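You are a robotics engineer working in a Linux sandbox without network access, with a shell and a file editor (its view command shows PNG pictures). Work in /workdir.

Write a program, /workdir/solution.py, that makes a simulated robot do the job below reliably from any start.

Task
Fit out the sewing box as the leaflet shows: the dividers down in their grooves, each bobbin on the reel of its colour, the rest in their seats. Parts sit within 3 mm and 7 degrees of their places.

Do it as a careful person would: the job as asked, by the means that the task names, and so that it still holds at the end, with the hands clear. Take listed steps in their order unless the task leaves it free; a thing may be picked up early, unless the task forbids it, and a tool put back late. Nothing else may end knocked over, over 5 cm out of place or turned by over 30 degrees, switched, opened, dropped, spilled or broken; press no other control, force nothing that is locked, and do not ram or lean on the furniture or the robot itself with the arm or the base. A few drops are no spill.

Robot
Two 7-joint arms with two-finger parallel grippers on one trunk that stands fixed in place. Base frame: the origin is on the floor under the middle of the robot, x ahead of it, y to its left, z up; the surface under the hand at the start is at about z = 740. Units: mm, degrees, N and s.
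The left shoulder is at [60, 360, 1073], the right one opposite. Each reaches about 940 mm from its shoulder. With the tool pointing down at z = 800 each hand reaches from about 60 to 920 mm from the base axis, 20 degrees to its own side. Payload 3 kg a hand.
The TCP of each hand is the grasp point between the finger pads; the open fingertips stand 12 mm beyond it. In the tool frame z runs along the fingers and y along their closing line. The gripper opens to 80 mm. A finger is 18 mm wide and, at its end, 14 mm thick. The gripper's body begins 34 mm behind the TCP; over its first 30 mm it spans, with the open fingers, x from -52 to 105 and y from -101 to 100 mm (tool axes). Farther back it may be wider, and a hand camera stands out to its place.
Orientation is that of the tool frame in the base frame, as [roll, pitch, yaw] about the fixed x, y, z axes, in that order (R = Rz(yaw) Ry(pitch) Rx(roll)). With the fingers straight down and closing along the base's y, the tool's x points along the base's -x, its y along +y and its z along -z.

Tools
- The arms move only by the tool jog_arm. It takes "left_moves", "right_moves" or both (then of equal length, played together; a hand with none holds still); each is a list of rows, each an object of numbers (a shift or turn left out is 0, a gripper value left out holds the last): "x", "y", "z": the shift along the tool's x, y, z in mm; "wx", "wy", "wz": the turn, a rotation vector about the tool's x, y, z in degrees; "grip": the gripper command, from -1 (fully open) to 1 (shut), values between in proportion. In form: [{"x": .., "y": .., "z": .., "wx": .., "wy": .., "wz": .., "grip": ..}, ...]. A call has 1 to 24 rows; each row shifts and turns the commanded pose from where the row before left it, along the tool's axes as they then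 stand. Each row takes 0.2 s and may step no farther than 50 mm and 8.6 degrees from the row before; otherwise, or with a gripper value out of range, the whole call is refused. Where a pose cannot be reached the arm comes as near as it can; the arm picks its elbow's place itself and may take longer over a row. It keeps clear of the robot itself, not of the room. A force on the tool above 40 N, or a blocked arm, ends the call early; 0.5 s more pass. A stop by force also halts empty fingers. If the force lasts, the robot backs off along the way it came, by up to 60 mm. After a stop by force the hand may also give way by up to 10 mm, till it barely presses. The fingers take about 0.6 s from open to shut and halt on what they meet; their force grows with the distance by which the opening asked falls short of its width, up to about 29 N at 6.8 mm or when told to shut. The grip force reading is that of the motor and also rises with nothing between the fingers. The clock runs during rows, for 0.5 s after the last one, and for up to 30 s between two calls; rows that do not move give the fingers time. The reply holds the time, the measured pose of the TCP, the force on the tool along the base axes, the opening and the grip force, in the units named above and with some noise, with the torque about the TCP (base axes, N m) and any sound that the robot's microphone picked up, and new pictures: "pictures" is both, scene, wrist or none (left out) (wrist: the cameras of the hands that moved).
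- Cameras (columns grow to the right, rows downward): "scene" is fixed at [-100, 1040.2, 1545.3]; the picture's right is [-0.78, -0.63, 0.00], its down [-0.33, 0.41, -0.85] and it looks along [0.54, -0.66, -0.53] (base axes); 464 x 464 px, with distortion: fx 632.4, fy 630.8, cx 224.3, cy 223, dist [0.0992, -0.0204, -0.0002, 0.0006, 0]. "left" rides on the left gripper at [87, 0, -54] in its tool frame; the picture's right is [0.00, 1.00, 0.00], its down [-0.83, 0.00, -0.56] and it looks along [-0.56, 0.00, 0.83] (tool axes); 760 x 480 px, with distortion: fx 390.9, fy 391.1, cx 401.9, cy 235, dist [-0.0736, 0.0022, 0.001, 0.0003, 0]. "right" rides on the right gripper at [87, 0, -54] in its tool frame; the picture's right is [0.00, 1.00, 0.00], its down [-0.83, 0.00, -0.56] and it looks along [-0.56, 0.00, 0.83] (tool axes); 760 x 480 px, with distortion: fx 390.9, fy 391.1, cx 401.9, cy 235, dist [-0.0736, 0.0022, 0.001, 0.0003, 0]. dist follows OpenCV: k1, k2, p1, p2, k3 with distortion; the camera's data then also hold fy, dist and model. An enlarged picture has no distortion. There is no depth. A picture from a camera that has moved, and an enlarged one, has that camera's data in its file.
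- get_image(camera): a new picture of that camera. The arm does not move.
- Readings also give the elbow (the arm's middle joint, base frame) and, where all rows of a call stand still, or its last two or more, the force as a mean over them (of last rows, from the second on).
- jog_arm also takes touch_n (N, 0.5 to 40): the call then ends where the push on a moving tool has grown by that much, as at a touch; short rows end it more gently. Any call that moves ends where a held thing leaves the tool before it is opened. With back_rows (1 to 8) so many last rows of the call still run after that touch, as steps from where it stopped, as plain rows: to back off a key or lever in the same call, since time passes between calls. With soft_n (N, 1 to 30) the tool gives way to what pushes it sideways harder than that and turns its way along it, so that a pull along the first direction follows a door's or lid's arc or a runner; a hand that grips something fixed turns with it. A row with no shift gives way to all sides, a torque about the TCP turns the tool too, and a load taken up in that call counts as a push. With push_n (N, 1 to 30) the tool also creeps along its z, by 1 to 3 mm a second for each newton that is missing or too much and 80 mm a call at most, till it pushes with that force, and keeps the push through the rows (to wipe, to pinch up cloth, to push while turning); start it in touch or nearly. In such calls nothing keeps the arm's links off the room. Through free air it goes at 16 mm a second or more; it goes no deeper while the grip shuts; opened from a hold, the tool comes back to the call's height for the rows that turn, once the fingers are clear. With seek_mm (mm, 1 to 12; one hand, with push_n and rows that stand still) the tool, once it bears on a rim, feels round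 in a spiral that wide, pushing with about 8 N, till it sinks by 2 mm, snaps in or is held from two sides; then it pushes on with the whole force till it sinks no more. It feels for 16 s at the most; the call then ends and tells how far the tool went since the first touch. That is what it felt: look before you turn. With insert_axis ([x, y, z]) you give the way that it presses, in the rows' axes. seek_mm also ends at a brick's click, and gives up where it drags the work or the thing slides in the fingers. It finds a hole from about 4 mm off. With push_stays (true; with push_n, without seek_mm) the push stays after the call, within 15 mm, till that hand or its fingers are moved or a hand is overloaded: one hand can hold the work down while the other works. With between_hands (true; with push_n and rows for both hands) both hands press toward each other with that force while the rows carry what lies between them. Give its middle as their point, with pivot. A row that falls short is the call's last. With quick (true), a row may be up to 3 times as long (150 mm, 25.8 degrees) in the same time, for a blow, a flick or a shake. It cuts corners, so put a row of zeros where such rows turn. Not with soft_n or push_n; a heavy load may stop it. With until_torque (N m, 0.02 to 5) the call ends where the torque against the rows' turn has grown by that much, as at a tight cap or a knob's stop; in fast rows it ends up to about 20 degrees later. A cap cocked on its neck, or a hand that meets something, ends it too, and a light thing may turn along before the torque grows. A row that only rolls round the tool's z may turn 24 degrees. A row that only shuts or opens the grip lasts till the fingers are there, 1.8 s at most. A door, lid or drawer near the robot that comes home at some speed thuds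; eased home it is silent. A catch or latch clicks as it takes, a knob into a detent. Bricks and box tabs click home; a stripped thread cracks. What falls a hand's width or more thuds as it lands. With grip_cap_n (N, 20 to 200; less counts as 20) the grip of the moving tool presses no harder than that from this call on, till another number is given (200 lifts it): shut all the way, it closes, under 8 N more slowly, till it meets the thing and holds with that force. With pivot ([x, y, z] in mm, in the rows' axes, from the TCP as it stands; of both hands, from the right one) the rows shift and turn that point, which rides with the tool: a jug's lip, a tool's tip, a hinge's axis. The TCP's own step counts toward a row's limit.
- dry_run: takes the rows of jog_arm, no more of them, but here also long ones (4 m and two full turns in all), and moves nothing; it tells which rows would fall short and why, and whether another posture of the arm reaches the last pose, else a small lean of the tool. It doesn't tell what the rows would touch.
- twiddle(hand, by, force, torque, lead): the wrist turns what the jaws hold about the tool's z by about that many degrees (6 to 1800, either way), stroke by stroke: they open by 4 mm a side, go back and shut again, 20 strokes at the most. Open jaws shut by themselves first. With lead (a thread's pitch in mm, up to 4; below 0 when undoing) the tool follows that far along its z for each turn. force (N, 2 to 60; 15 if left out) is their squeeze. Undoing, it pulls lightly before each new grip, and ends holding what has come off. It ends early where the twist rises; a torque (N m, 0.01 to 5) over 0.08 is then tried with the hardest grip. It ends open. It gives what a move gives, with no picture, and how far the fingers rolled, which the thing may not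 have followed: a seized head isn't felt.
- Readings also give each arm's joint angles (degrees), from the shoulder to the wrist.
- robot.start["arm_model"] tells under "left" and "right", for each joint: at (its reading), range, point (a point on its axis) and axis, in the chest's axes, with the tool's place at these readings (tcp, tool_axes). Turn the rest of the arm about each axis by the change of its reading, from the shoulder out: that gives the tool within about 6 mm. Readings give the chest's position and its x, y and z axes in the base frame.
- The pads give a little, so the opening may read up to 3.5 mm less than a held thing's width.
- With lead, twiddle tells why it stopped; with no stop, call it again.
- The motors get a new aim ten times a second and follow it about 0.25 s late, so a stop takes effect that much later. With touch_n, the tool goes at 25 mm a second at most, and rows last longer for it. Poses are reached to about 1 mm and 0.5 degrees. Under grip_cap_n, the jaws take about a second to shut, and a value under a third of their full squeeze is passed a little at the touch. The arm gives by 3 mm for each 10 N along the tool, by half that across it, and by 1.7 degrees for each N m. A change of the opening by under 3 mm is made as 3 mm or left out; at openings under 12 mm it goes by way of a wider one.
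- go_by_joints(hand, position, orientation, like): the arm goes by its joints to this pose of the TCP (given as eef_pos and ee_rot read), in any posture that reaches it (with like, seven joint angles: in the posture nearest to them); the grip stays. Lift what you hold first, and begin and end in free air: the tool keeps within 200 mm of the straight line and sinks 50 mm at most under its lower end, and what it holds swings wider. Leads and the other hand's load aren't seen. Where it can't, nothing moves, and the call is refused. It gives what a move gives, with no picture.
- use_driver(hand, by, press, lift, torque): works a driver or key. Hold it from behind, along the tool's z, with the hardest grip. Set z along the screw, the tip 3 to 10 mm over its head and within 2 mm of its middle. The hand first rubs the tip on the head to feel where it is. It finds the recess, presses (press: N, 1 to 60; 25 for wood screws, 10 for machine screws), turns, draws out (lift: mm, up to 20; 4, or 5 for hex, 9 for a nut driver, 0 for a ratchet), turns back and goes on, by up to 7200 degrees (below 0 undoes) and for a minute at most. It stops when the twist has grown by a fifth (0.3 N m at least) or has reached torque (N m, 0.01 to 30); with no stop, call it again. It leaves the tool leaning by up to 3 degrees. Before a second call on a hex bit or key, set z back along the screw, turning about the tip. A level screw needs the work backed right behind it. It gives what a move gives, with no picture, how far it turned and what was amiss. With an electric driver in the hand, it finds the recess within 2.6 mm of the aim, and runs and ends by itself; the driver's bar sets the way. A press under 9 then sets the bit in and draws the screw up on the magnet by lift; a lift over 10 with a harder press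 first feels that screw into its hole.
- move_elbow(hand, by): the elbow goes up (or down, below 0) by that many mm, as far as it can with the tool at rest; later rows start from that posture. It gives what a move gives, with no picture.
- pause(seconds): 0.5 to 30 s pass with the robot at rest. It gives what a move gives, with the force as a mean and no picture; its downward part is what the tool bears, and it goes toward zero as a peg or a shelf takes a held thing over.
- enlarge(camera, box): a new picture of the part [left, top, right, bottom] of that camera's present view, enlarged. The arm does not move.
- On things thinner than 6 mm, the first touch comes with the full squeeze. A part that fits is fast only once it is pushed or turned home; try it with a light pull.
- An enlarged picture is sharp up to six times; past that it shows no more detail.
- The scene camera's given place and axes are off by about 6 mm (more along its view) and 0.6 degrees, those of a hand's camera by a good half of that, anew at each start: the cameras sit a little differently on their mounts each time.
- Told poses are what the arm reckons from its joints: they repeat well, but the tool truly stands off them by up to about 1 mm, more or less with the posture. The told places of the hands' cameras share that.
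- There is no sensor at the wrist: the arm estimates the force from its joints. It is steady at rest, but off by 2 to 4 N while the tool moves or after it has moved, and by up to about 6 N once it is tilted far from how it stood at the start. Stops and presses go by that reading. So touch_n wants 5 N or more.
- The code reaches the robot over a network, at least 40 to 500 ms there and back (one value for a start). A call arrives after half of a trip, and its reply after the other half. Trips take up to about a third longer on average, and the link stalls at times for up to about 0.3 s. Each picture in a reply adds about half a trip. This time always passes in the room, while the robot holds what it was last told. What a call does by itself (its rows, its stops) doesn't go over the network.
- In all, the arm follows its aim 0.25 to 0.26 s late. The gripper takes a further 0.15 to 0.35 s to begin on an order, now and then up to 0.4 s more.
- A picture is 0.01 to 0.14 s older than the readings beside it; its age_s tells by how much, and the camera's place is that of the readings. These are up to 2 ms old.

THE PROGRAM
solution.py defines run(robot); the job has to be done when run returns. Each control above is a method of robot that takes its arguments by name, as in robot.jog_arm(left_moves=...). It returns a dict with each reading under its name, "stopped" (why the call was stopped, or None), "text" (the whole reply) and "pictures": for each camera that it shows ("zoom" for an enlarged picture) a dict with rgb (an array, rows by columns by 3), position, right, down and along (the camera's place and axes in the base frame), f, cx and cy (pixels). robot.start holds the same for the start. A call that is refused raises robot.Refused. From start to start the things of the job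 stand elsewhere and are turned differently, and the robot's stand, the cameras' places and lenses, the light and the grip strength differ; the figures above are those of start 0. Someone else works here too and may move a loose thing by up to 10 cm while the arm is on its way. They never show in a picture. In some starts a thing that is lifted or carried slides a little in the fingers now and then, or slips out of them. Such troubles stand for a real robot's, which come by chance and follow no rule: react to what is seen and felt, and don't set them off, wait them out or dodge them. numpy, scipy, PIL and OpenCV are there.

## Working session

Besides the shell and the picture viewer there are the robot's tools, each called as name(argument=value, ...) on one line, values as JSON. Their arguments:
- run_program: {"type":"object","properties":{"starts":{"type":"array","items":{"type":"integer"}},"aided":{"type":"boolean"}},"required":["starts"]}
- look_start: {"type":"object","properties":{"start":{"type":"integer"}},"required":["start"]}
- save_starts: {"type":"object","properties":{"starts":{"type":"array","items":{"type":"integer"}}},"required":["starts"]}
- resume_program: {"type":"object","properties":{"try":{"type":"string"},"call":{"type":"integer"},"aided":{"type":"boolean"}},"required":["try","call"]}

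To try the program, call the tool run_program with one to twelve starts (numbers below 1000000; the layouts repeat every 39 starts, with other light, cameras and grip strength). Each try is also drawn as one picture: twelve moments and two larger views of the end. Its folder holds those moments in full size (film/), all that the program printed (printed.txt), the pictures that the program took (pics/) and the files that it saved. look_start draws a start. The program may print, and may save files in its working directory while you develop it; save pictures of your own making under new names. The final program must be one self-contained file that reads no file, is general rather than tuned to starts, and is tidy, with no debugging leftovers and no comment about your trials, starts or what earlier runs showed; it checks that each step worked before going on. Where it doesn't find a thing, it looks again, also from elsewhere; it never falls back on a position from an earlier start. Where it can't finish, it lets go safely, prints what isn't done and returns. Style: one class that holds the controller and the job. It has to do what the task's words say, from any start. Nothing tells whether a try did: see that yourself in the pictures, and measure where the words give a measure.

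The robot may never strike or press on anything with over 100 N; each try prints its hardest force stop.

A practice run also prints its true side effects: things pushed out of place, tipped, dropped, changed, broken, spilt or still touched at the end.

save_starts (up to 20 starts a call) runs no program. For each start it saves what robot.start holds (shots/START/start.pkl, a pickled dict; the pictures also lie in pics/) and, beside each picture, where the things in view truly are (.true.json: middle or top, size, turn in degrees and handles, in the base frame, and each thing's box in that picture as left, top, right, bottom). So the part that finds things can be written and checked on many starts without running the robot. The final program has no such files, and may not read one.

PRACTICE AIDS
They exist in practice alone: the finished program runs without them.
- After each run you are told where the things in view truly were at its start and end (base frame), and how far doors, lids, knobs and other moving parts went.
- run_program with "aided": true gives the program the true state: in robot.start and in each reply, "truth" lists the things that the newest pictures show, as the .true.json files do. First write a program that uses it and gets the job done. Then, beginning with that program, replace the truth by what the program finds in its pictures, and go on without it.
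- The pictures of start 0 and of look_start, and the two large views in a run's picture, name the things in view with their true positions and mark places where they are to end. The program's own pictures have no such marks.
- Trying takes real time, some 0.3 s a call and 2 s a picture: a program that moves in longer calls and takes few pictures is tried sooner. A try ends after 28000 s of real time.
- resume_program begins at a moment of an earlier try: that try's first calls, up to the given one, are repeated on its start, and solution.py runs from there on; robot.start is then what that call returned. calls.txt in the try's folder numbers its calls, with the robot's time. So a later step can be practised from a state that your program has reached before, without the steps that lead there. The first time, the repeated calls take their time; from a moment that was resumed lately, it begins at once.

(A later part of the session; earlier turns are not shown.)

run_program(starts=[12], aided=true)

```text
start 12: the program ran to its end; ended at 1581 s after 380 calls; force stops 2, the hardest at 40 N; side effects: none; picture: runs/022_start12/film.png
truly, at the start (base frame, mm): sewing box middle [492.0, 216.0, 774.0], turned 176.0 degrees; long divider middle [564.0, 448.0, 759.0], turned 2.0 degrees; short divider middle [566.0, 412.0, 759.0], turned 2.0 degrees; short divider middle [567.0, 376.0, 759.0], turned 2.0 degrees; red cotton reel middle [819.0, -112.0, 760.0], turned -143.0 degrees; red bobbin middle [608.0, -318.0, 746.0], turned 120.0 degrees; yellow cotton reel middle [527.0, -131.0, 760.0], turned -175.0 degrees; yellow bobbin middle [887.0, -142.0, 746.0], turned 148.0 degrees; green cotton reel middle [600.0, -145.0, 760.0], turned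 -109.0 degrees; green bobbin middle [709.0, 198.0, 746.0], turned -100.0 degrees; blue cotton reel middle [660.0, -165.0, 760.0], turned -143.0 degrees; blue bobbin middle [718.0, -21.0, 746.0], turned 109.0 degrees; purple cotton reel middle [470.0, -36.0, 760.0], turned 115.0 degrees; purple bobbin middle [654.0, -226.0, 746.0], turned -159.0 degrees; needle tube middle [613.0, 66.0, 772.0], turned 149.0 degrees; round tape measure middle [411.0, -193.0, 750.0], turned -80.0 degrees
truly, at the end (base frame, mm): sewing box middle [492.0, 216.0, 774.0], turned 176.0 degrees; long divider middle [493.0, 216.0, 765.0], turned -4.0 degrees; short divider middle [400.0, -40.0, 742.0], turned 90.0 degrees; short divider middle [401.0, 96.0, 753.0], turned 167.0 degrees; red cotton reel middle [819.0, -112.0, 760.0], turned -143.0 degrees; red bobbin middle [608.0, -318.0, 746.0], turned 120.0 degrees; yellow cotton reel middle [527.0, -131.0, 760.0], turned -175.0 degrees; yellow bobbin middle [887.0, -142.0, 746.0], turned 148.0 degrees; green cotton reel middle [600.0, -145.0, 760.0], turned -109.0 degrees; green bobbin middle [709.0, 198.0, 746.0], turned -100.0 degrees; blue cotton reel middle [660.0, -165.0, 760.0], turned -143.0 degrees; blue bobbin middle [718.0, -21.0, 746.0], turned 109.0 degrees; purple cotton reel middle [470.0, -36.0, 760.0], turned 115.0 degrees; purple bobbin middle [654.0, -226.0, 746.0], turned -159.0 degrees; needle tube middle [613.0, 66.0, 772.0], turned 149.0 degrees; round tape measure middle [411.0, -193.0, 750.0], turned -80.0 degrees
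 commanded pose is now the measured one []
#55 found long divider [531. 327. 743.] tilt 101 true [531.0, 327.0, 742.0] 90
#55 drag
#63 found long divider [543. 326. 743.] tilt 79 true [543.0, 326.0, 742.0] 90
#67 set_down
#75 found long divider [400. -20. 743.] tilt 79 true [400.0, -20.0, 742.0] 90
#75 pass_over
long divider: it is not where it was
#83 set_down
#94 found long divider [479.  39. 742.] tilt 101 true [480.0, 40.0, 742.0] 90
#94 pass_over
#124 DROP first short divider 0.17
first short divider: dropped
#130 found first short divider [548. 391. 757.] tilt 99 true [548.0, 391.0, 757.0] 90
first short divider: the fingers met something on the way down
#139 found first short divider [549. 392. 756.] tilt 87 true [549.0, 391.0, 757.0] 90
first short divider: the fingers met something on the way down
#147 found first short divider [549. 392. 755.] tilt 108 true [549.0, 392.0, 757.0] 90
first short divider: the fingers met something on the way down
#156 found first short divider [550. 391. 757.] tilt 99 true [550.0, 392.0, 757.0] 90
first short divider: the fingers met something on the way down
#164 found first short divider [550. 392. 757.] tilt 99 true [550.0, 392.0, 757.0] 90
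first short divider: the fingers met something on the way down
#172 found first short divider [551. 392. 757.] tilt 100 true [551.0, 392.0, 757.0] 90
first short divider: the fingers met something on the way down
#180 found first short divider [551. 392. 756.] tilt 95 true [551.0, 392.0, 757.0] 90
first short divider: the fingers met something on the way down
#189 found first short divider [552. 393. 757.] tilt 99 true [551.0, 393.0, 757.0] 90
first short divider: the fingers met something on the way down
#198 found first short divider [552. 393. 756.] tilt 99 true [552.0, 393.0, 757.0] 90
#202 set_down
#207 first short divider False 334 s
second short divider: it is not where it was
second short divider: it was not found
#241 found second short divider [419.  75. 741.] tilt 102 true [419.0, 74.0, 742.0] 90
#241 pass_over
#258 DROP second short divider 0.99
second short divider: dropped
#266 found second short divider [471. 195. 780.] tilt 82 true [470.0, 195.0, 780.0] 90
#270 set_down
second short divider: it was not found
second short divider: it was not found
second short divider: it was not found
second short divider: it was not found
second short divider: it was not found
second short divider: it was not found
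#378 second short divider False 794 s
#380 end 1580.5 cpu 369
```

```bash
cd /workdir && wc -l src/*.py && ls runs | tail -10
```

```text
  185 src/a_head.py
  451 src/b_see.py
  329 src/c_move.py
  345 src/d_job.py
 1310 total
016_start9
017_start2
018_start7
019_start11
019_start18
019_start4
019_start9
020_start0
021_start0
022_start12
```

```bash
cd /workdir && cat src/a_head.py
```

```text
"""Fit out the sewing box in the leaflet's order: dividers, reels, bobbins, then the rest.

Units are mm and degrees. A hand's pose is [x, y, z, yaw, pitch, roll], with the fingers
straight down at zero angles. A thing's frame is a 4 x 4 matrix with its origin in the middle
of its foot and its z pointing up.
"""
from itertools import product
from types import SimpleNamespace

import cv2
import numpy as np
from scipy.spatial import KDTree
from scipy.spatial.transform import Rotation

TABLE = 740.0
UP = np.array([0.0, 0.0, 1.0])
DOWN = np.diag([-1.0, 1.0, -1.0])
MAP_LOW, MAP_HIGH, MAP_STEP = np.array([220.0, -520.0]), np.array([1080.0, 760.0]), 2.5

# The arms, and the hand as blocks (x from, x to, y from, y to, lowest z) in the tool frame.
SHOULDER = {"left": np.array([60.0, 360.0, 1073.0]), "right": np.array([60.0, -360.0, 1073.0])}
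TWIST = {"left": (-195, 105), "right": (-105, 195)}
PARK = {"left": (400, 520, 1050, 0, 0, 0), "right": (400, -420, 1050, 0, 0, 0)}
LONGEST_STRETCH = 715.0
HANDOVER = (480, 60, 920)
HAND_BLOCKS = ((-21, 21, 0, 102, -34), (-33, 33, 0, 102, -52), (-53, 0, 0, 18, -44),
               (0, 106, 0, 15, -34), (-55, 55, 0, 55, -95))
FINGER_BLOCKS = ((-9, 9, 0, 14, 12), (-10, 10, 0, 17, -4), (-10, 10, 0, 20, -7.5),
                 (-11, 11, 0, 23.5, -11), (-11, 11, 0, 27, -15))
PAD_EDGES = (((8.96, 1, 10.1), (8.96, 9.47, 10.1)), ((8.96, 9.47, 10.1), (9.29, 9.34, -5.5)),
             ((9.29, 8, -5.5), (-7.65, 8, -5.5)), ((-7.65, 8, -5.5), (-7.65, 1, -5.5)))

# Each colour is a stretch of (log R/G, log B/G), counted from the colour of the table.
COLOURS = {
    "table": ((-0.02, 0.03), (0.03, -0.03)), "pale": ((0.13, -0.13), (0.23, -0.26)),
    "wood": ((0.33, -0.40), (0.47, -0.65)), "walnut": ((0.42, -0.28), (0.57, -0.48)),
    "red": ((0.70, -0.10), (1.40, -0.17)), "pink": ((0.45, 0.07), (0.60, 0.07)),
    "purple": ((0.22, 0.25), (0.55, 0.75)), "blue": ((-0.13, 0.14), (-0.35, 0.20)),
    "teal": ((-0.30, -0.13), (-1.00, -0.14)), "green": ((-0.10, -0.38), (-0.50, -0.75)),
    "yellow": ((0.26, -0.65), (0.33, -1.45)),
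}
LABEL = {name: index for index, name in enumerate(COLOURS)}

# The box, in its own frame.
BOX_OUTER, BOX_INNER, BOX_ROUNDING = (140, 85), (131, 76), 1.0
BOX_UNDERSIDE, BOX_FLOOR, BOX_TOP = 1.8, 12.0, 37.8
PIN_X = {"red": -109, "yellow": -68, "green": -20, "blue": 68, "purple": 109}
PIN_Y, PIN_RADIUS, PIN_TOP = 40, 2.5, 68
HOLDERS = {  # x, y, outer radius, top
    "needle tube": (21, 40, 11.5, 28), "thimble": (88, -39, 6.5, 28),
    "pincushion": (0, -39, 29, 18), "tape measure": (-88, -39, 26, 18),
}
DIVIDER_THICKNESS, DIVIDER_HEIGHT, GROOVE_X, NOTCH_WIDTH = 4.0, 26.0, 45.0, 4.6
RACK_SLOT, RACK_TOP = 6.0, 15.0

# Round parts: the visible profile as (radius, height, colour up to here), the width between
# the pads, and the height of the TCP over the foot.
REEL = ((13.5, 0), (13.5, 2), (12.5, 2), (12.5, 38), (13.5, 38), (13.5, 40)), 27, 37
BOBBIN = ((10.3, 0), (10.3, 1.2), (9.6, 1.2), (9.6, 10.5), (10.3, 10.5), (10.3, 11.7)), 21, 14.5
OTHERS = {
    "thimble": (((8, 21.6, "pale"), (5, 22.7, "pale"), (2, 23.2, "pale")), 19, 19),
    "needle tube": (((7, 0, "pink"), (8, 1, "pink"), (8, 44, "pink"), (8.7, 44, "pale"),
                     (8.7, 60.5, "pale"), (4.5, 64, "pale")), 18, 53),
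    "pincushion": (((25, 0, "wood"), (25, 13, "wood"), (23, 15, "red"), (26.5, 22, "red"),
                    (27, 29, "red"), (24, 36, "red"), (17, 41, "red"), (8, 43.5, "red")), 54, 34),
    "tape measure": (((20, 0, "teal"), (22, 2, "teal"), (22, 18, "teal"), (20, 20, "teal")), 44, 22),
}


class SewingBoxJob:
    """The controller and the job."""

    def __init__(self, robot):
        self.robot = robot
        self.read = dict(robot.start)
        self.aim = {hand: np.zeros(6) for hand in SHOULDER}
        self.aim = {hand: self.measured(hand) for hand in SHOULDER}
        self.told_mount, self.mount, self.table_colour = {}, {}, {}
        for hand in SHOULDER:
            camera = self.camera_frame(robot.start["pictures"][hand])
            self.told_mount[hand] = np.linalg.inv(self.tool(self.aim[hand])) @ camera
            self.mount[hand] = self.told_mount[hand]
        self.palette = self.make_palette()
        self.parts = self.make_parts()
        self.box = None
        self.table = self.room = None
        self.held = None
        self.clutter = np.zeros((0, 3))

    # ---------------------------------------------------------------- geometry

    @staticmethod
    def frame(origin, angles=(0, 0, 0)):
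        out = np.eye(4)
        out[:3, :3] = Rotation.from_euler("ZYX", angles, degrees=True).as_matrix()
        out[:3, 3] = origin
        return out

    def tool(self, pose):
        out = self.frame(pose[:3], pose[3:])
        out[:3, :3] = out[:3, :3] @ DOWN
        return out

    @staticmethod
    def carry(frame, points):
        return np.asarray(points, float) @ frame[:3, :3].T + frame[:3, 3]

    @staticmethod
    def nudged(frame, step, axes=np.eye(3), pivot=(0, 0, 0)):
        """The frame shifted along the axes by step[:3] and turned about them by step[3:],
        round a point of its own."""
        out = frame.copy()
        out[:3, :3] = cv2.Rodrigues(np.radians(axes @ step[3:]))[0] @ frame[:3, :3]
        out[:3, 3] += axes @ step[:3] + (frame - out)[:3, :3] @ pivot
        return out

    def turned(self, part, frame, turn):
        """The part's frame after a turn about its middle and its own axes."""
        return self.nudged(frame, np.r_[0, 0, 0, turn], frame[:3, :3], part.middle)

    @staticmethod
    def angles(axes):
        return Rotation.from_matrix(axes[:3, :3]).as_euler("ZYX", degrees=True)

    @staticmethod
    def tilt(frame):
        return np.degrees(np.arccos(np.clip(frame[2, 2], -1, 1)))

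    @staticmethod
    def heading(vector):
        return np.degrees(np.arctan2(vector[1], vector[0]))

    @staticmethod
    def ring(x, y, radius, z, count=36):
        angle = np.linspace(0, 2 * np.pi, count, endpoint=False)
        return np.c_[x + radius * np.cos(angle), y + radius * np.sin(angle), np.full(count, z)]

    # ---------------------------------------------------------------- the parts

    def make_parts(self):
        """All parts in the leaflet's order, each with its seat in the box's frame."""
        parts = [self.make_divider("long divider", 268.6, 0, 0),
                 self.make_divider("first short divider", 158.6, -GROOVE_X, 90),
                 self.make_divider("second short divider", 158.6, GROOVE_X, 90)]
        for kind, (profile, width, hold), level in (("reel", REEL, 0), ("bobbin", BOBBIN, 40)):
            for colour, x in PIN_X.items():
                painted = [(*corner, colour) for corner in profile]
                parts.append(self.make_round(f"{colour} {kind}", painted, width, hold,
                                             (x, PIN_Y, BOX_FLOOR + level), PIN_TOP))
        for name, (profile, width, hold) in OTHERS.items():
            x, y, _, top = HOLDERS[name]
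            parts.append(self.make_round(name, profile, width, hold, (x, y, BOX_FLOOR), top))
        return parts

    def make_divider(self, name, length, x, yaw):
        half = np.array([length, DIVIDER_THICKNESS, DIVIDER_HEIGHT]) / 2
        points, normals = [], []
        for axis, sign in product(range(3), (1, -1)):
            steps = [np.linspace(-size, size, int(size) + 1) for size in half]
            steps[axis] = [sign * half[axis]]
            points += product(*steps)
            normals += [sign * np.eye(3)[axis]] * (len(points) - len(normals))
        hull = list(product(np.linspace(-half[0], half[0], 60), (-half[1], half[1]), (0, half[2], 2 * half[2])))
        return SimpleNamespace(
            name=name, round=False, length=length, long=x == 0, middle=UP * half[2],
            points=np.array(points) + UP * half[2], normals=np.array(normals), hull=np.array(hull),
            labels=np.full(len(points), LABEL["wood"]), width=DIVIDER_THICKNESS, hold=24, entry=BOX_TOP,
            seat=self.frame((x, 0, BOX_FLOOR), (yaw, 0, 0)), frame=None, done=False)

    def make_round(self, name, profile, width, hold, seat, entry):
        corners = [(0, *profile[0][1:]), *profile, (0, *profile[-1][1:])]
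        points, normals, labels = [], [], []
        for low, high in zip(corners, corners[1:]):
            rise = np.subtract(high[:2], low[:2])
            count = int(np.linalg.norm(rise) / 1.5) + 2
            for radius, z in np.linspace(low[:2], high[:2], count):
                points.append(self.ring(0, 0, radius, z, 72))
                normals.append(self.ring(0, 0, rise[1], -rise[0], 72) * radius / count)
                labels += [LABEL[high[2]]] * 72
        points = np.vstack(points)
        return SimpleNamespace(
            name=name, round=True, either_way=entry == PIN_TOP, middle=UP * profile[-1][1] / 2,
            points=points, normals=np.vstack(normals), hull=points[::7], labels=np.array(labels),
            colour=LABEL[profile[len(profile) // 2 - 1][2]], width=width, hold=hold, entry=entry,
            seat=self.frame(seat), frame=None, done=False)
```

```bash
cd /workdir && cat src/b_see.py
```

```text
    # ---------------------------------------------------------------- pictures

    @staticmethod
    def make_palette():
        """The nearest colour's label for each point of a grid over the log colour ratios."""
        grid = np.moveaxis(np.mgrid[-128:128, -128:128], 0, -1) / 64
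        gaps = []
        for start, end in np.array(list(COLOURS.values())):
            share = np.clip((grid - start) @ (end - start) / np.sum((end - start) ** 2), 0, 1)
            gaps.append(np.linalg.norm(grid - start - share[..., None] * (end - start), axis=-1))
        return np.argmin(gaps, axis=0).astype(np.uint8)

    @staticmethod
    def camera_frame(picture):
        left, _, right = np.linalg.svd(np.array([picture[k] for k in ("right", "down", "along")]).T)
        out = np.eye(4)
        out[:3, :3], out[:3, 3] = left @ right, picture["position"]
        return out

    def make_view(self, hand, picture):
        """A hand camera's picture with the tool's frame and a colour label for each pixel."""
        tool = self.camera_frame(picture) @ np.linalg.inv(self.told_mount[hand])
        tool[:3, 3] = self.read[hand + "_eef_pos"]
        rgb = picture["rgb"].astype(np.float32)
        view = SimpleNamespace(hand=hand, tool=tool, opening=self.read[hand + "_width"],
                               image=cv2.GaussianBlur(rgb, (0, 0), 0.6),
                               focal=np.array([picture["f"], picture.get("fy", picture["f"])]),
                               centre=np.array([picture["cx"], picture["cy"]]),
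                               dist=np.array(picture.get("dist", np.zeros(5)), float))
        logs = np.log(cv2.GaussianBlur(rgb, (0, 0), 1.0) + 4)
        ratios = logs[..., ::2] - logs[..., 1:2]
        spots = np.array(list(product(range(300, 850, 10), range(-380, 550, 10), [TABLE])))
        seen = self.sample(ratios, self.project(view, spots[self.visible(view, spots)]))
        known = self.table_colour.get(hand)
        if known is None:
            known = np.median(seen, axis=0)
        seen = seen[np.linalg.norm(seen - known, axis=1) < 0.09]
        self.table_colour[hand] = np.median(seen, axis=0) if len(seen) > 300 else known
        cell = np.clip(np.rint((ratios - self.table_colour[hand]) * 64) + 128, 0, 255).astype(int)
        view.labels = self.palette[cell[..., 0], cell[..., 1]]
        return view

    def camera(self, view):
        return view.tool @ self.mount[view.hand]

    def project(self, view, points):
        camera = self.camera(view)
        local = (points - camera[:3, 3]) @ camera[:3, :3]
        x, y = np.moveaxis(local[..., :2] / np.maximum(local[..., 2:], 1), -1, 0)
        k1, k2, p1, p2, k3 = view.dist
        r2 = np.minimum(x * x + y * y, 3)
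        gain = 1 + r2 * (k1 + r2 * (k2 + r2 * k3))
        bent = (x * gain + 2 * p1 * x * y + p2 * (r2 + 2 * x * x),
                y * gain + 2 * p2 * x * y + p1 * (r2 + 2 * y * y))
        return np.stack(bent, -1) * view.focal + view.centre

    def on_level(self, view, pixel, z):
        """Where the pixel's ray meets the height z."""
        flat = cv2.undistortPoints(((pixel - view.centre) / view.focal).reshape(1, 1, 2), np.eye(3), view.dist)
        camera = self.camera(view)
        ray = camera[:3, :3] @ np.r_[flat.ravel(), 1]
        return camera[:3, 3] + ray * (z - camera[2, 3]) / min(ray[2], -1e-3)

    def visible(self, view, points):
        """Which points lie in the picture and not behind a finger."""
        pixels = self.project(view, points)
        inside = np.all((pixels > 4) & (pixels < np.array(view.image.shape[1::-1]) - 5), axis=-1)
        eye = self.mount[view.hand][:3, 3]
        ray = (points - view.tool[:3, 3]) @ view.tool[:3, :3] - eye
        ahead = np.maximum(-ray[..., 0], 1e-6)
        low = eye[2] + ray[..., 2] * (eye[0] - 9) / ahead < 15
        aside = np.abs(eye[1] + ray[..., 1] * np.minimum(1, (eye[0] + 9) / ahead)) > view.opening / 2 - 0.5
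        return inside & ~(low & aside)

    @staticmethod
    def sample(image, pixels):
        index = np.clip(np.rint(pixels).astype(int), 0, np.array(image.shape[1::-1]) - 1)
        return image[index[..., 1], index[..., 0]]

    def top_view(self, views, z, colours, fewest=1):
        """A map of the level z: in what share of the views each cell shows one of the colours."""
        cells = self.map_cells(z)
        hits, looks = np.zeros((2, *cells.shape[:2]), np.float32)
        for view in views:
            seen = self.visible(view, cells)
            labels = self.sample(view.labels, self.project(view, cells))
            hits += seen & np.isin(labels, [LABEL[colour] for colour in colours])
            looks += seen
        return hits / np.maximum(looks, fewest)

    @staticmethod
    def map_cells(z):
        x, y = np.meshgrid(*map(np.arange, MAP_LOW, MAP_HIGH, (MAP_STEP,) * 2), indexing="ij")
        return np.stack([x, y, np.full_like(x, z)], -1)

    def footprint(self, frame, half):
        return np.all(np.abs(self.carry(np.linalg.inv(frame), self.map_cells(TABLE))[..., :2]) < half, axis=-1)

    def best_match(self, layers, z):
        """The level frame whose patches score best. A layer is (map, patches); a patch is
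        a weight and the half sizes of two rectangles about the origin, between which it lies."""
        span = np.arange(-66, 67) * MAP_STEP
        best = (-np.inf, None)
        for yaw in np.arange(0, 180, 1.5):
            own = np.abs(np.stack(np.meshgrid(span, span, indexing="ij"), -1) @ self.frame(0, (yaw, 0, 0))[:2, :2])
            score = 0
            for image, patches in layers:
                kernel = 0
                for weight, outer, inner in patches:
                    patch = np.all(own < outer, -1) & ~np.all(own < inner, -1)
                    kernel = kernel + weight * patch / patch.sum()
                score = score + cv2.filter2D(image, -1, kernel, borderType=cv2.BORDER_CONSTANT)
            cell = np.unravel_index(np.argmax(score), score.shape)
            if score[cell] > best[0]:
                best = (score[cell], self.frame(np.r_[MAP_LOW + np.array(cell) * MAP_STEP, z], (yaw, 0, 0)))
        return best

    # ---------------------------------------------------------------- fitting edges

    @staticmethod
    def line(start, end, contrast, spacing=7):
        """Edge points as rows of place, direction and the change of colour across the edge."""
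        start, end = np.array(start, float), np.array(end, float)
        length = np.linalg.norm(end - start)
        share = np.linspace(0, 1, max(int(length / spacing), 5) + 2)[1:-1, None]
        rest = np.tile(np.r_[(end - start) / length, contrast], (len(share), 1))
        return np.c_[start + share * (end - start), rest]

    def edge_normals(self, view, points, directions):
        pixels = self.project(view, points)
        along = self.project(view, points + 0.05 * directions) - pixels
        along /= np.linalg.norm(along, axis=1, keepdims=True) + 1e-12
        return pixels, along, np.c_[-along[:, 1], along[:, 0]]

    def match_edges(self, view, frame, edges, reach):
        """Look for each edge within so many pixels; an edge without a given change of colour
        takes the one between both ends of its search. Returns points, pixels, normals, hits."""
        edges = edges[self.visible(view, self.carry(frame, edges[:, :3]))]
        if not len(edges):
            return edges[:, :3], edges[:, :2], edges[:, :2], np.zeros(0, bool)
        pixels, along, normals = self.edge_normals(view, self.carry(frame, edges[:, :3]),
                                                   edges[:, 3:6] @ frame[:3, :3].T)
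        offsets = np.arange(-reach - 1, reach + 1.1, 0.5)
        colours = 0
        for aside in (-1.5, 0, 1.5):
            spots = (pixels + aside * along)[:, None] + normals[:, None] * offsets[:, None]
            colours += cv2.remap(view.image, spots.astype(np.float32), None, cv2.INTER_LINEAR,
                                 borderMode=cv2.BORDER_REPLICATE) / 3
        change = colours[:, -1] - colours[:, 0]
        change -= 0.6 * change.mean(axis=1, keepdims=True)
        change /= np.linalg.norm(change, axis=1, keepdims=True) + 1e-6
        contrast = np.where(edges[:, 6:].any(axis=1, keepdims=True), edges[:, 6:], change)
        slope = np.einsum("ijk,ik->ij", colours[:, 2:] - colours[:, :-2], contrast)
        peak = np.argmax(slope[:, 1:-1], axis=1) + 1
        before, top, after = (slope[np.arange(len(peak)), peak + k] for k in (-1, 0, 1))
        shift = offsets[peak + 1] + 0.25 * (before - after) / np.minimum(before - 2 * top + after, -1e-6)
        hits = (top >= np.maximum(before, after)) & (top > 2)
        return edges[:, :3], pixels + normals * np.where(hits, shift, 0)[:, None], normals, hits

    def align(self, views, edges_of, frame, spread, reaches, axes=np.eye(3), calibrate=False):
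        """Move the frame, by about the spread along and about the axes, until its edges lie on
        those in the views. With calibrate, the camera's mount moves too and the finger pads
        count as edges. Returns the frame and the share of its edges that were met."""
        hand = views[0].hand
        mount = self.mount[hand]
        spread = np.r_[spread, calibrate * np.array([6, 6, 6, 1, 1, 1])].astype(float)
        free = np.flatnonzero(spread)
        step = np.zeros(12)

        def apply(step):
            self.mount[hand] = self.nudged(mount, step[6:])
            return self.nudged(frame, step[:6], axes)

        def misses(step):
            moved = apply(step)
            return np.concatenate([
                np.sum((self.project(view, self.carry(view.tool if pads else moved, points)) - pixels) * normals, 1)
                for view, pads, points, pixels, normals, _ in matches])

        for reach in reaches:
            moved = apply(step)
            matches = []
            for view in views:
                eye = self.carry(np.linalg.inv(moved), self.camera(view)[:3, 3])
                matches.append((view, False, *self.match_edges(view, moved, edges_of(view, moved, eye), reach)))
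                if calibrate:
                    wide = SimpleNamespace(**{**vars(view), "opening": np.inf})
                    matches.append((view, True, *self.match_edges(wide, view.tool, self.pad_edges(view), reach)))
            hits = np.concatenate([match[-1] for match in matches])
            for _ in range(3):
                miss = misses(step)
                slopes = np.stack([misses(step + 1e-3 * np.eye(12)[k]) - miss for k in free], 1) * 1e3
                weighted = slopes.T * hits / (1 + (4 * miss / reach) ** 2) / max(1, reach / 3)
                step[free] -= np.linalg.solve(weighted @ slopes + np.diag(spread[free] ** -2),
                                              weighted @ miss + step[free] / spread[free] ** 2)
        met = hits & (np.abs(misses(step)) < 1)
        return apply(step), met.sum() / max(len(met), 20)

    def pad_edges(self, view):
        lines = []
        for side, ends in product((1, -1), PAD_EDGES):
            ends = (np.array(ends) + [0, view.opening / 2, 0]) * [1, side, 1]
            lines.append(self.line(*ends[::-side], (0.33, 0.33, 0.33)))
        return np.vstack(lines)

    def box_edges(self, view, frame, eye):
        """The box's outline, the edge of its floor and its bare pins, as seen from the eye."""
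        lines = []
        for axis, sign in product((0, 1), (1, -1)):
            out = sign * np.eye(3)[axis]
            along = np.cross(UP, out) * BOX_OUTER[1 - axis]
            outer, inner, eye_out = BOX_OUTER[axis], BOX_INNER[axis], eye @ out

            def rounded(centre, z, side):
                ray = np.array([centre - eye_out, z - eye[2]])
                ray *= side * BOX_ROUNDING / np.linalg.norm(ray)
                return out * (centre - ray[1]) + UP * (z + ray[0])

            rim = BOX_TOP - BOX_ROUNDING
            middle = rounded(outer - BOX_ROUNDING, BOX_UNDERSIDE + BOX_ROUNDING if eye_out > outer else rim, 1)
            lines.append(self.line(middle - along, middle + along, (-1, 0, 0.7)))
            middle = out * inner + UP * BOX_FLOOR if eye_out < inner else rounded(inner + BOX_ROUNDING, rim, -1)
            lines.append(self.line(middle - 0.87 * along, middle + 0.87 * along, (0.4, -1, 0)))
        taken = [part.seat[0, 3] for part in self.parts if part.done and part.entry == PIN_TOP]
        for x in set(PIN_X.values()) - set(taken):
            side = np.cross(UP, eye - (x, PIN_Y, 0))
            if np.linalg.norm(side) > 40:
                side *= PIN_RADIUS / np.linalg.norm(side)
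                low, high = np.array([(x, PIN_Y, 16), (x, PIN_Y, 60)])
                lines += [self.line(low + side, high + side, (-0.8, 0, 1)),
                          self.line(high - side, low - side, (-0.8, 0, 1))]
        return np.vstack(lines)

    def divider_edges(self, part, eye):
        """Those edges of the board that lie between a face in view and a hidden one."""
        half = np.array([part.length, DIVIDER_THICKNESS, DIVIDER_HEIGHT]) / 2
        middle = UP * half[2]
        lines = []
        for (a, b), (sign_a, sign_b) in product(((0, 1), (1, 2), (2, 0)), product((1, -1), repeat=2)):
            out_a, out_b = sign_a * np.eye(3)[a], sign_b * np.eye(3)[b]
            shows_a, shows_b = (eye - middle) @ out_a > half[a], (eye - middle) @ out_b > half[b]
            if shows_a != shows_b:
                along = np.cross(out_a, out_b) * half * (1 if shows_a else -1)
                centre = middle + (out_a + out_b) * half
                lines.append(self.line(centre - along, centre + along, (0, 0, 0), 4))
        for x, side in product((GROOVE_X, -GROOVE_X) * part.long, (1, -1)):
            if abs(eye[0] - x) > 0.3 * eye[2] > 2 * abs(eye[1]):
                lip = np.array([x + side * NOTCH_WIDTH / 2, 0, DIVIDER_HEIGHT - 1.2])
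                lines.append(self.line(lip - (0, 1.5 * side, 0), lip + (0, 1.5 * side, 0), (0.6, 0.6, 0.5)))
        return np.vstack(lines)

    def slide_to_marks(self, part, view, frame):
        """Shift a held divider's frame lengthwise to where its cross edges show best: both lips
        of the dark notch below the camera, or else the foot of its end against the box's floor."""
        side = np.sign((self.camera(view) - frame)[:3, 3] @ frame[:3, 0])
        if part.long:
            marks = [(GROOVE_X + lip * NOTCH_WIDTH / 2, DIVIDER_HEIGHT - 1.2, (-0.3 * lip, 0, lip)) for lip in (1, -1)]
        else:
            marks = [(part.length / 2, 0, (-1, 0, 1))]
        shifts = np.arange(-9, 9, 0.1)[:, None] * frame[:3, 0]
        logs, score = np.log(view.image + 4), 0
        for (x, z, contrast), y, beyond in product(marks, (-1, 0, 1), (-0.7, -0.3, 0.3, 0.7)):
            pixels = self.project(view, self.carry(frame, (side * (x + beyond), y, z)) + shifts)
            score += np.sign(beyond) * cv2.remap(logs, pixels[None].astype(np.float32), None, cv2.INTER_LINEAR)[0] @ contrast
        return self.nudged(frame, np.r_[shifts[np.argmax(score)], 0, 0, 0])

    def outline(self, part, view, frame):
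        """Indices of the part's points on its outline in the view, in order round it."""
        pixels = self.project(view, self.carry(frame, part.points))
        pixels -= pixels.mean(axis=0)
        pixels = pixels @ np.linalg.cholesky(np.linalg.inv(pixels.T @ pixels + np.eye(2)))
        sector = np.floor(np.arctan2(-pixels[:, 1], pixels[:, 0]) * 30 / np.pi)
        order = np.lexsort((np.sum(pixels ** 2, axis=1), sector))
        return order[np.r_[np.diff(sector[order]) > 0, True]]

    def part_edges(self, part):
        def edges_of(view, frame, eye):
            if not part.round:
                return self.divider_edges(part, eye)
            points = part.points[self.outline(part, view, frame)]
            return np.c_[points, np.roll(points, -1, 0) - np.roll(points, 1, 0), np.zeros_like(points)]
        return edges_of

    # ---------------------------------------------------------------- finding things

    def facing(self, part, view, frame):
        """How much of the view each of the part's points takes up."""
        eye = self.carry(np.linalg.inv(frame), self.camera(view)[:3, 3])
        return np.maximum(np.sum(part.normals * (eye - part.points), axis=1), 0)

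    def likeness(self, part, frame, views):
        """Near 1 where the views show the part's colours within its outline and not around it."""
        total = weight = 0
        points = self.carry(frame, part.points)
        for view in views:
            area = self.facing(part, view, frame)[::5]
            seen = area * self.visible(view, points[::5]) / area.sum()
            if seen.sum() < 0.3:
                continue
            right = self.sample(view.labels, self.project(view, points[::5])) == part.labels[::5]
            rim = self.outline(part, view, frame)
            pixels, _, normals = self.edge_normals(view, points[rim], points[np.roll(rim, -1)] - points[np.roll(rim, 1)])
            band = pixels + normals * np.array([2.5, 5])[:, None, None]
            spilt = (self.sample(view.labels, band) == part.labels[rim]) & self.visible(view, points[rim])
            total += seen @ right - seen.sum() * spilt.mean()
            weight += seen.sum()
        return total / max(weight, 0.8)

    def climb(self, part, frame, views, steps, axes=np.eye(3)):
        """Shift and turn the frame by ever smaller steps as long as the likeness grows."""
        best = self.likeness(part, frame, views)
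        moves = [sign * row for row in np.diag(steps) if row.any() for sign in (1, -1)]
        for size in (1, 0.5, 0.25):
            for _ in range(8):
                trials = [self.nudged(frame, size * move, axes, part.middle) for move in moves]
                scores = [self.likeness(part, trial, views) for trial in trials]
                if max(scores) <= best:
                    break
                best, frame = max(scores), trials[np.argmax(scores)]
        return best, frame

    def guesses(self, part, view, stances):
        """Frames in the given stances that would put the part on a blob of its colour."""
        mask = cv2.morphologyEx((view.labels == part.colour).astype(np.uint8), cv2.MORPH_OPEN, np.ones((3, 3)))
        _, _, stats, centres = cv2.connectedComponentsWithStats(mask)
        own = part.labels == part.colour
        for centre, stance in product(centres[1:][stats[1:, cv2.CC_STAT_AREA] > 25], stances):
            frame = stance.copy()
            middle = self.carry(frame, part.points[own].mean(axis=0))
            for _ in range(2):
                frame[:2, 3] += (self.on_level(view, centre, middle[2]) - middle)[:2]
                area = self.facing(part, view, frame) * own + 1e-9
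                middle = self.carry(frame, area @ part.points / area.sum())
            if abs(frame[1, 3]) < 520 and self.sample(self.table.T, (frame[:2, 3] - MAP_LOW) / MAP_STEP):
                yield frame

    def best_guess(self, part, scored, views, steps):
        """Improve the best few of the scored frames; returns the best likeness and its frame."""
        chosen = []
        for score, frame in sorted(scored, key=lambda item: -item[0]):
            if score > 0.15 and len(chosen) < 6 and all(np.abs(frame - other).max() > 0.9 and (
                    np.linalg.norm(frame - other) > 10 or frame[:3, 2] @ other[:3, 2] < 0.5) for other in chosen):
                chosen.append(frame)
        return max((self.climb(part, frame, views, steps) for frame in chosen),
                   key=lambda item: item[0], default=(0, None))

    def find_round(self, part, views):
        """The likeness and frame of a round part that stands on the table."""
        scored = [(self.likeness(part, frame, [view]), frame) for view in views
                  for frame in self.guesses(part, view, [self.frame((0, 0, TABLE))])]
        return self.best_guess(part, scored, views, (4, 4, 0, 0, 0, 0))

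    def find_fallen_round(self, part, views):
        """The likeness and frame of a round part that may lie anyhow and on anything."""
        stances = []
        for angles, level in product([(0, 0, 0), (0, 180, 0), *product(range(0, 360, 45), [90], [0])], (0, 14, 30, 50)):
            stances.append(self.frame(0, angles))
            stances[-1][2, 3] = TABLE + level - self.carry(stances[-1], part.hull)[:, 2].min()
        scored = [(self.likeness(part, frame, views), frame) for view in views for frame in self.guesses(part, view, stances)]
        score, frame = self.best_guess(part, scored, views, (3, 3, 3, 12, 12, 12))
        if frame is not None and part.either_way and self.tilt(frame) > 90:
            frame = self.turned(part, frame, (180, 0, 0))
        return score, frame

    def find_dividers(self, parts, views):
        """Find dividers that stand on edge by the streaks of their top edges."""
        top = TABLE + RACK_SLOT + DIVIDER_HEIGHT
        free = (cv2.erode(self.table.astype(np.uint8), np.ones((13, 13))) > 0) & ~self.footprint(self.box, BOX_OUTER)
        streaks = self.top_view(views, top - 3, ["wood"]) ** 2 * free
        for part in parts:
            half = part.length / 2
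            patches = ((1, (half, 2), (0, 0)), (-0.6, (half, 16), (999, 7)), (-0.4, (half + 25, 2), (half + 5, 999)))
            score, frame = self.best_match([(streaks, patches)], top - DIVIDER_HEIGHT)
            part.frame = frame if score > 0.3 else None
            streaks[self.footprint(frame, (half + 10, 10))] = 0

    def find_fallen_divider(self, part, views):
        """The likeness and frame of a divider that may lie anyhow. It is sought where all views
        agree on wood; its notches tell its top from its foot."""
        levels = TABLE + np.arange(2, 82, 5)
        solid = np.array([self.top_view(views, z, ["wood"], 2.5) for z in levels]) ** 3
        for other in self.parts:
            if not other.round and other is not part and other.frame is not None:
                solid[levels < other.frame[2, 3] + DIVIDER_HEIGHT + 12] *= ~self.footprint(other.frame, (other.length / 2 + 6, 8))
        half = part.length / 2
        patches = ((0.7, (half, 2), (0, 0)), (0.3, (half, 12), (0, 0)), (-0.3, (half + 25, 4), (half + 5, 999)))
        _, level = self.best_match([(solid.max(axis=0) * self.table, patches)], 0)
        line = np.linspace(-half, half, 40)[:, None] * [1, 0, 0]

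        def filled(frame):
            points = self.carry(frame, line)
            cells = np.rint(np.c_[(points[:, 2] - levels[0]) / 5, (points[:, :2] - MAP_LOW) / MAP_STEP]).astype(int)
            return np.sum(solid[tuple(np.clip(cells, 0, np.array(solid.shape) - 1).T)] * (cells[:, 0] >= 0))

        axis = max((level @ self.frame(UP * z, (0, pitch, 0)) for z in levels for pitch in range(-30, 31, 2)), key=filled)
        starts = [axis @ self.frame(0, (0, 0, roll)) for roll in (0, 45, 90, 135)] + [level @ self.frame(UP * levels[0], (0, 0, 90))]
        fits = []
        for frame in starts:
            frame = frame @ self.frame(-part.middle)
            for reaches in ((12, 8, 5), (4, 3, 2)):
                frame = self.climb(part, frame, views, (6, 4, 4, 16, 2, 2), frame[:3, :3])[1]
                frame = self.align(views, self.part_edges(part), frame, (3, 2, 2, 4, 1, 1), reaches, frame[:3, :3])[0]
            fits.append((self.likeness(part, frame, views), frame))
        score, frame = max(fits, key=lambda item: item[0])
        notches = np.array(list(product((GROOVE_X, -GROOVE_X), [0], range(16, 25)) if part.long else product([0], [0], range(2, 11))))

        def blocked(frame):
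            points = self.carry(frame, notches)
            return sum(np.sum(self.sample(view.labels, self.project(view, points)) == LABEL["wood"]) for view in views)

        flipped = self.turned(part, frame, (180, 0, 0))
        return score, min((frame, flipped), key=lambda frame: blocked(frame) - 3 * frame[2, 2])

    def find_box(self, views):
        """Find the box by its dark rim round a pale floor; its rings tell which way it faces."""
        rim = self.top_view(views, TABLE + BOX_TOP - 5, ["walnut"])
        floor = self.top_view(views, TABLE + BOX_FLOOR, ["pale"])
        score, frame = self.best_match([(rim, [(1, (142, 87), (129, 74))]), (floor, [(1, (120, 65), (0, 0))])], TABLE)
        if score < 0.7:
            return None
        frame, _ = self.align(views, self.box_edges, frame, (20, 20, 0, 0, 0, 5), (10, 6, 4))
        rings = np.vstack([self.ring(x, y, radius - 1.5 + more, top - 1) for x, y, radius, top in HOLDERS.values()
                           if radius > 20 for more in (-3, 0, 3)])

        def brass(frame):
            points = self.carry(frame, rings)
            return sum(np.sum(np.isin(self.sample(view.labels, self.project(view, points)),
                                      (LABEL["wood"], LABEL["yellow"])) & self.visible(view, points)) for view in views)

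        return max((frame, frame @ self.frame(0, (180, 0, 0))), key=brass)

    def map_table(self, views):
        """Note where the table is bare. Any large unknown thing, such as the leaflet, is taken
        to rise from its edge as a steep slope."""
        bare = (self.top_view(views, TABLE, ["table"]) > 0.3) | self.footprint(self.box, np.add(BOX_OUTER, 15))
        bare = cv2.morphologyEx(bare.astype(np.uint8), cv2.MORPH_OPEN, np.ones((5, 5)))
        _, pieces, stats, _ = cv2.connectedComponentsWithStats(bare)
        bare = (pieces == 1 + np.argmax(stats[1:, cv2.CC_STAT_AREA])).astype(np.uint8)
        self.table = cv2.morphologyEx(np.pad(bare, 61), cv2.MORPH_CLOSE, np.ones((61, 61)))[61:-61, 61:-61] > 0
        self.room = MAP_STEP * cv2.distanceTransform(np.pad(bare, 1), cv2.DIST_L2, 5)[1:-1, 1:-1]
        cells = self.map_cells(TABLE)
        depth = MAP_STEP * cv2.distanceTransform((~self.table).astype(np.uint8), cv2.DIST_L2, 5)
        cells[..., 2] += np.minimum(1.6 * depth, 300)
        self.clutter = cells[::4, ::4][~self.table[::4, ::4]]

    def map_rack(self, views):
        """Note the dark wood round the dividers as a low obstacle."""
        near = [self.footprint(part.frame, (60, 22)) for part in self.parts if not part.round and part.frame is not None]
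        rack = (self.top_view(views, TABLE + RACK_TOP, ["walnut"]) > 0.4) & np.any(near, axis=0)
        self.clutter = np.vstack([self.clutter, self.map_cells(TABLE + RACK_TOP)[::2, ::2][rack[::2, ::2]]])
```

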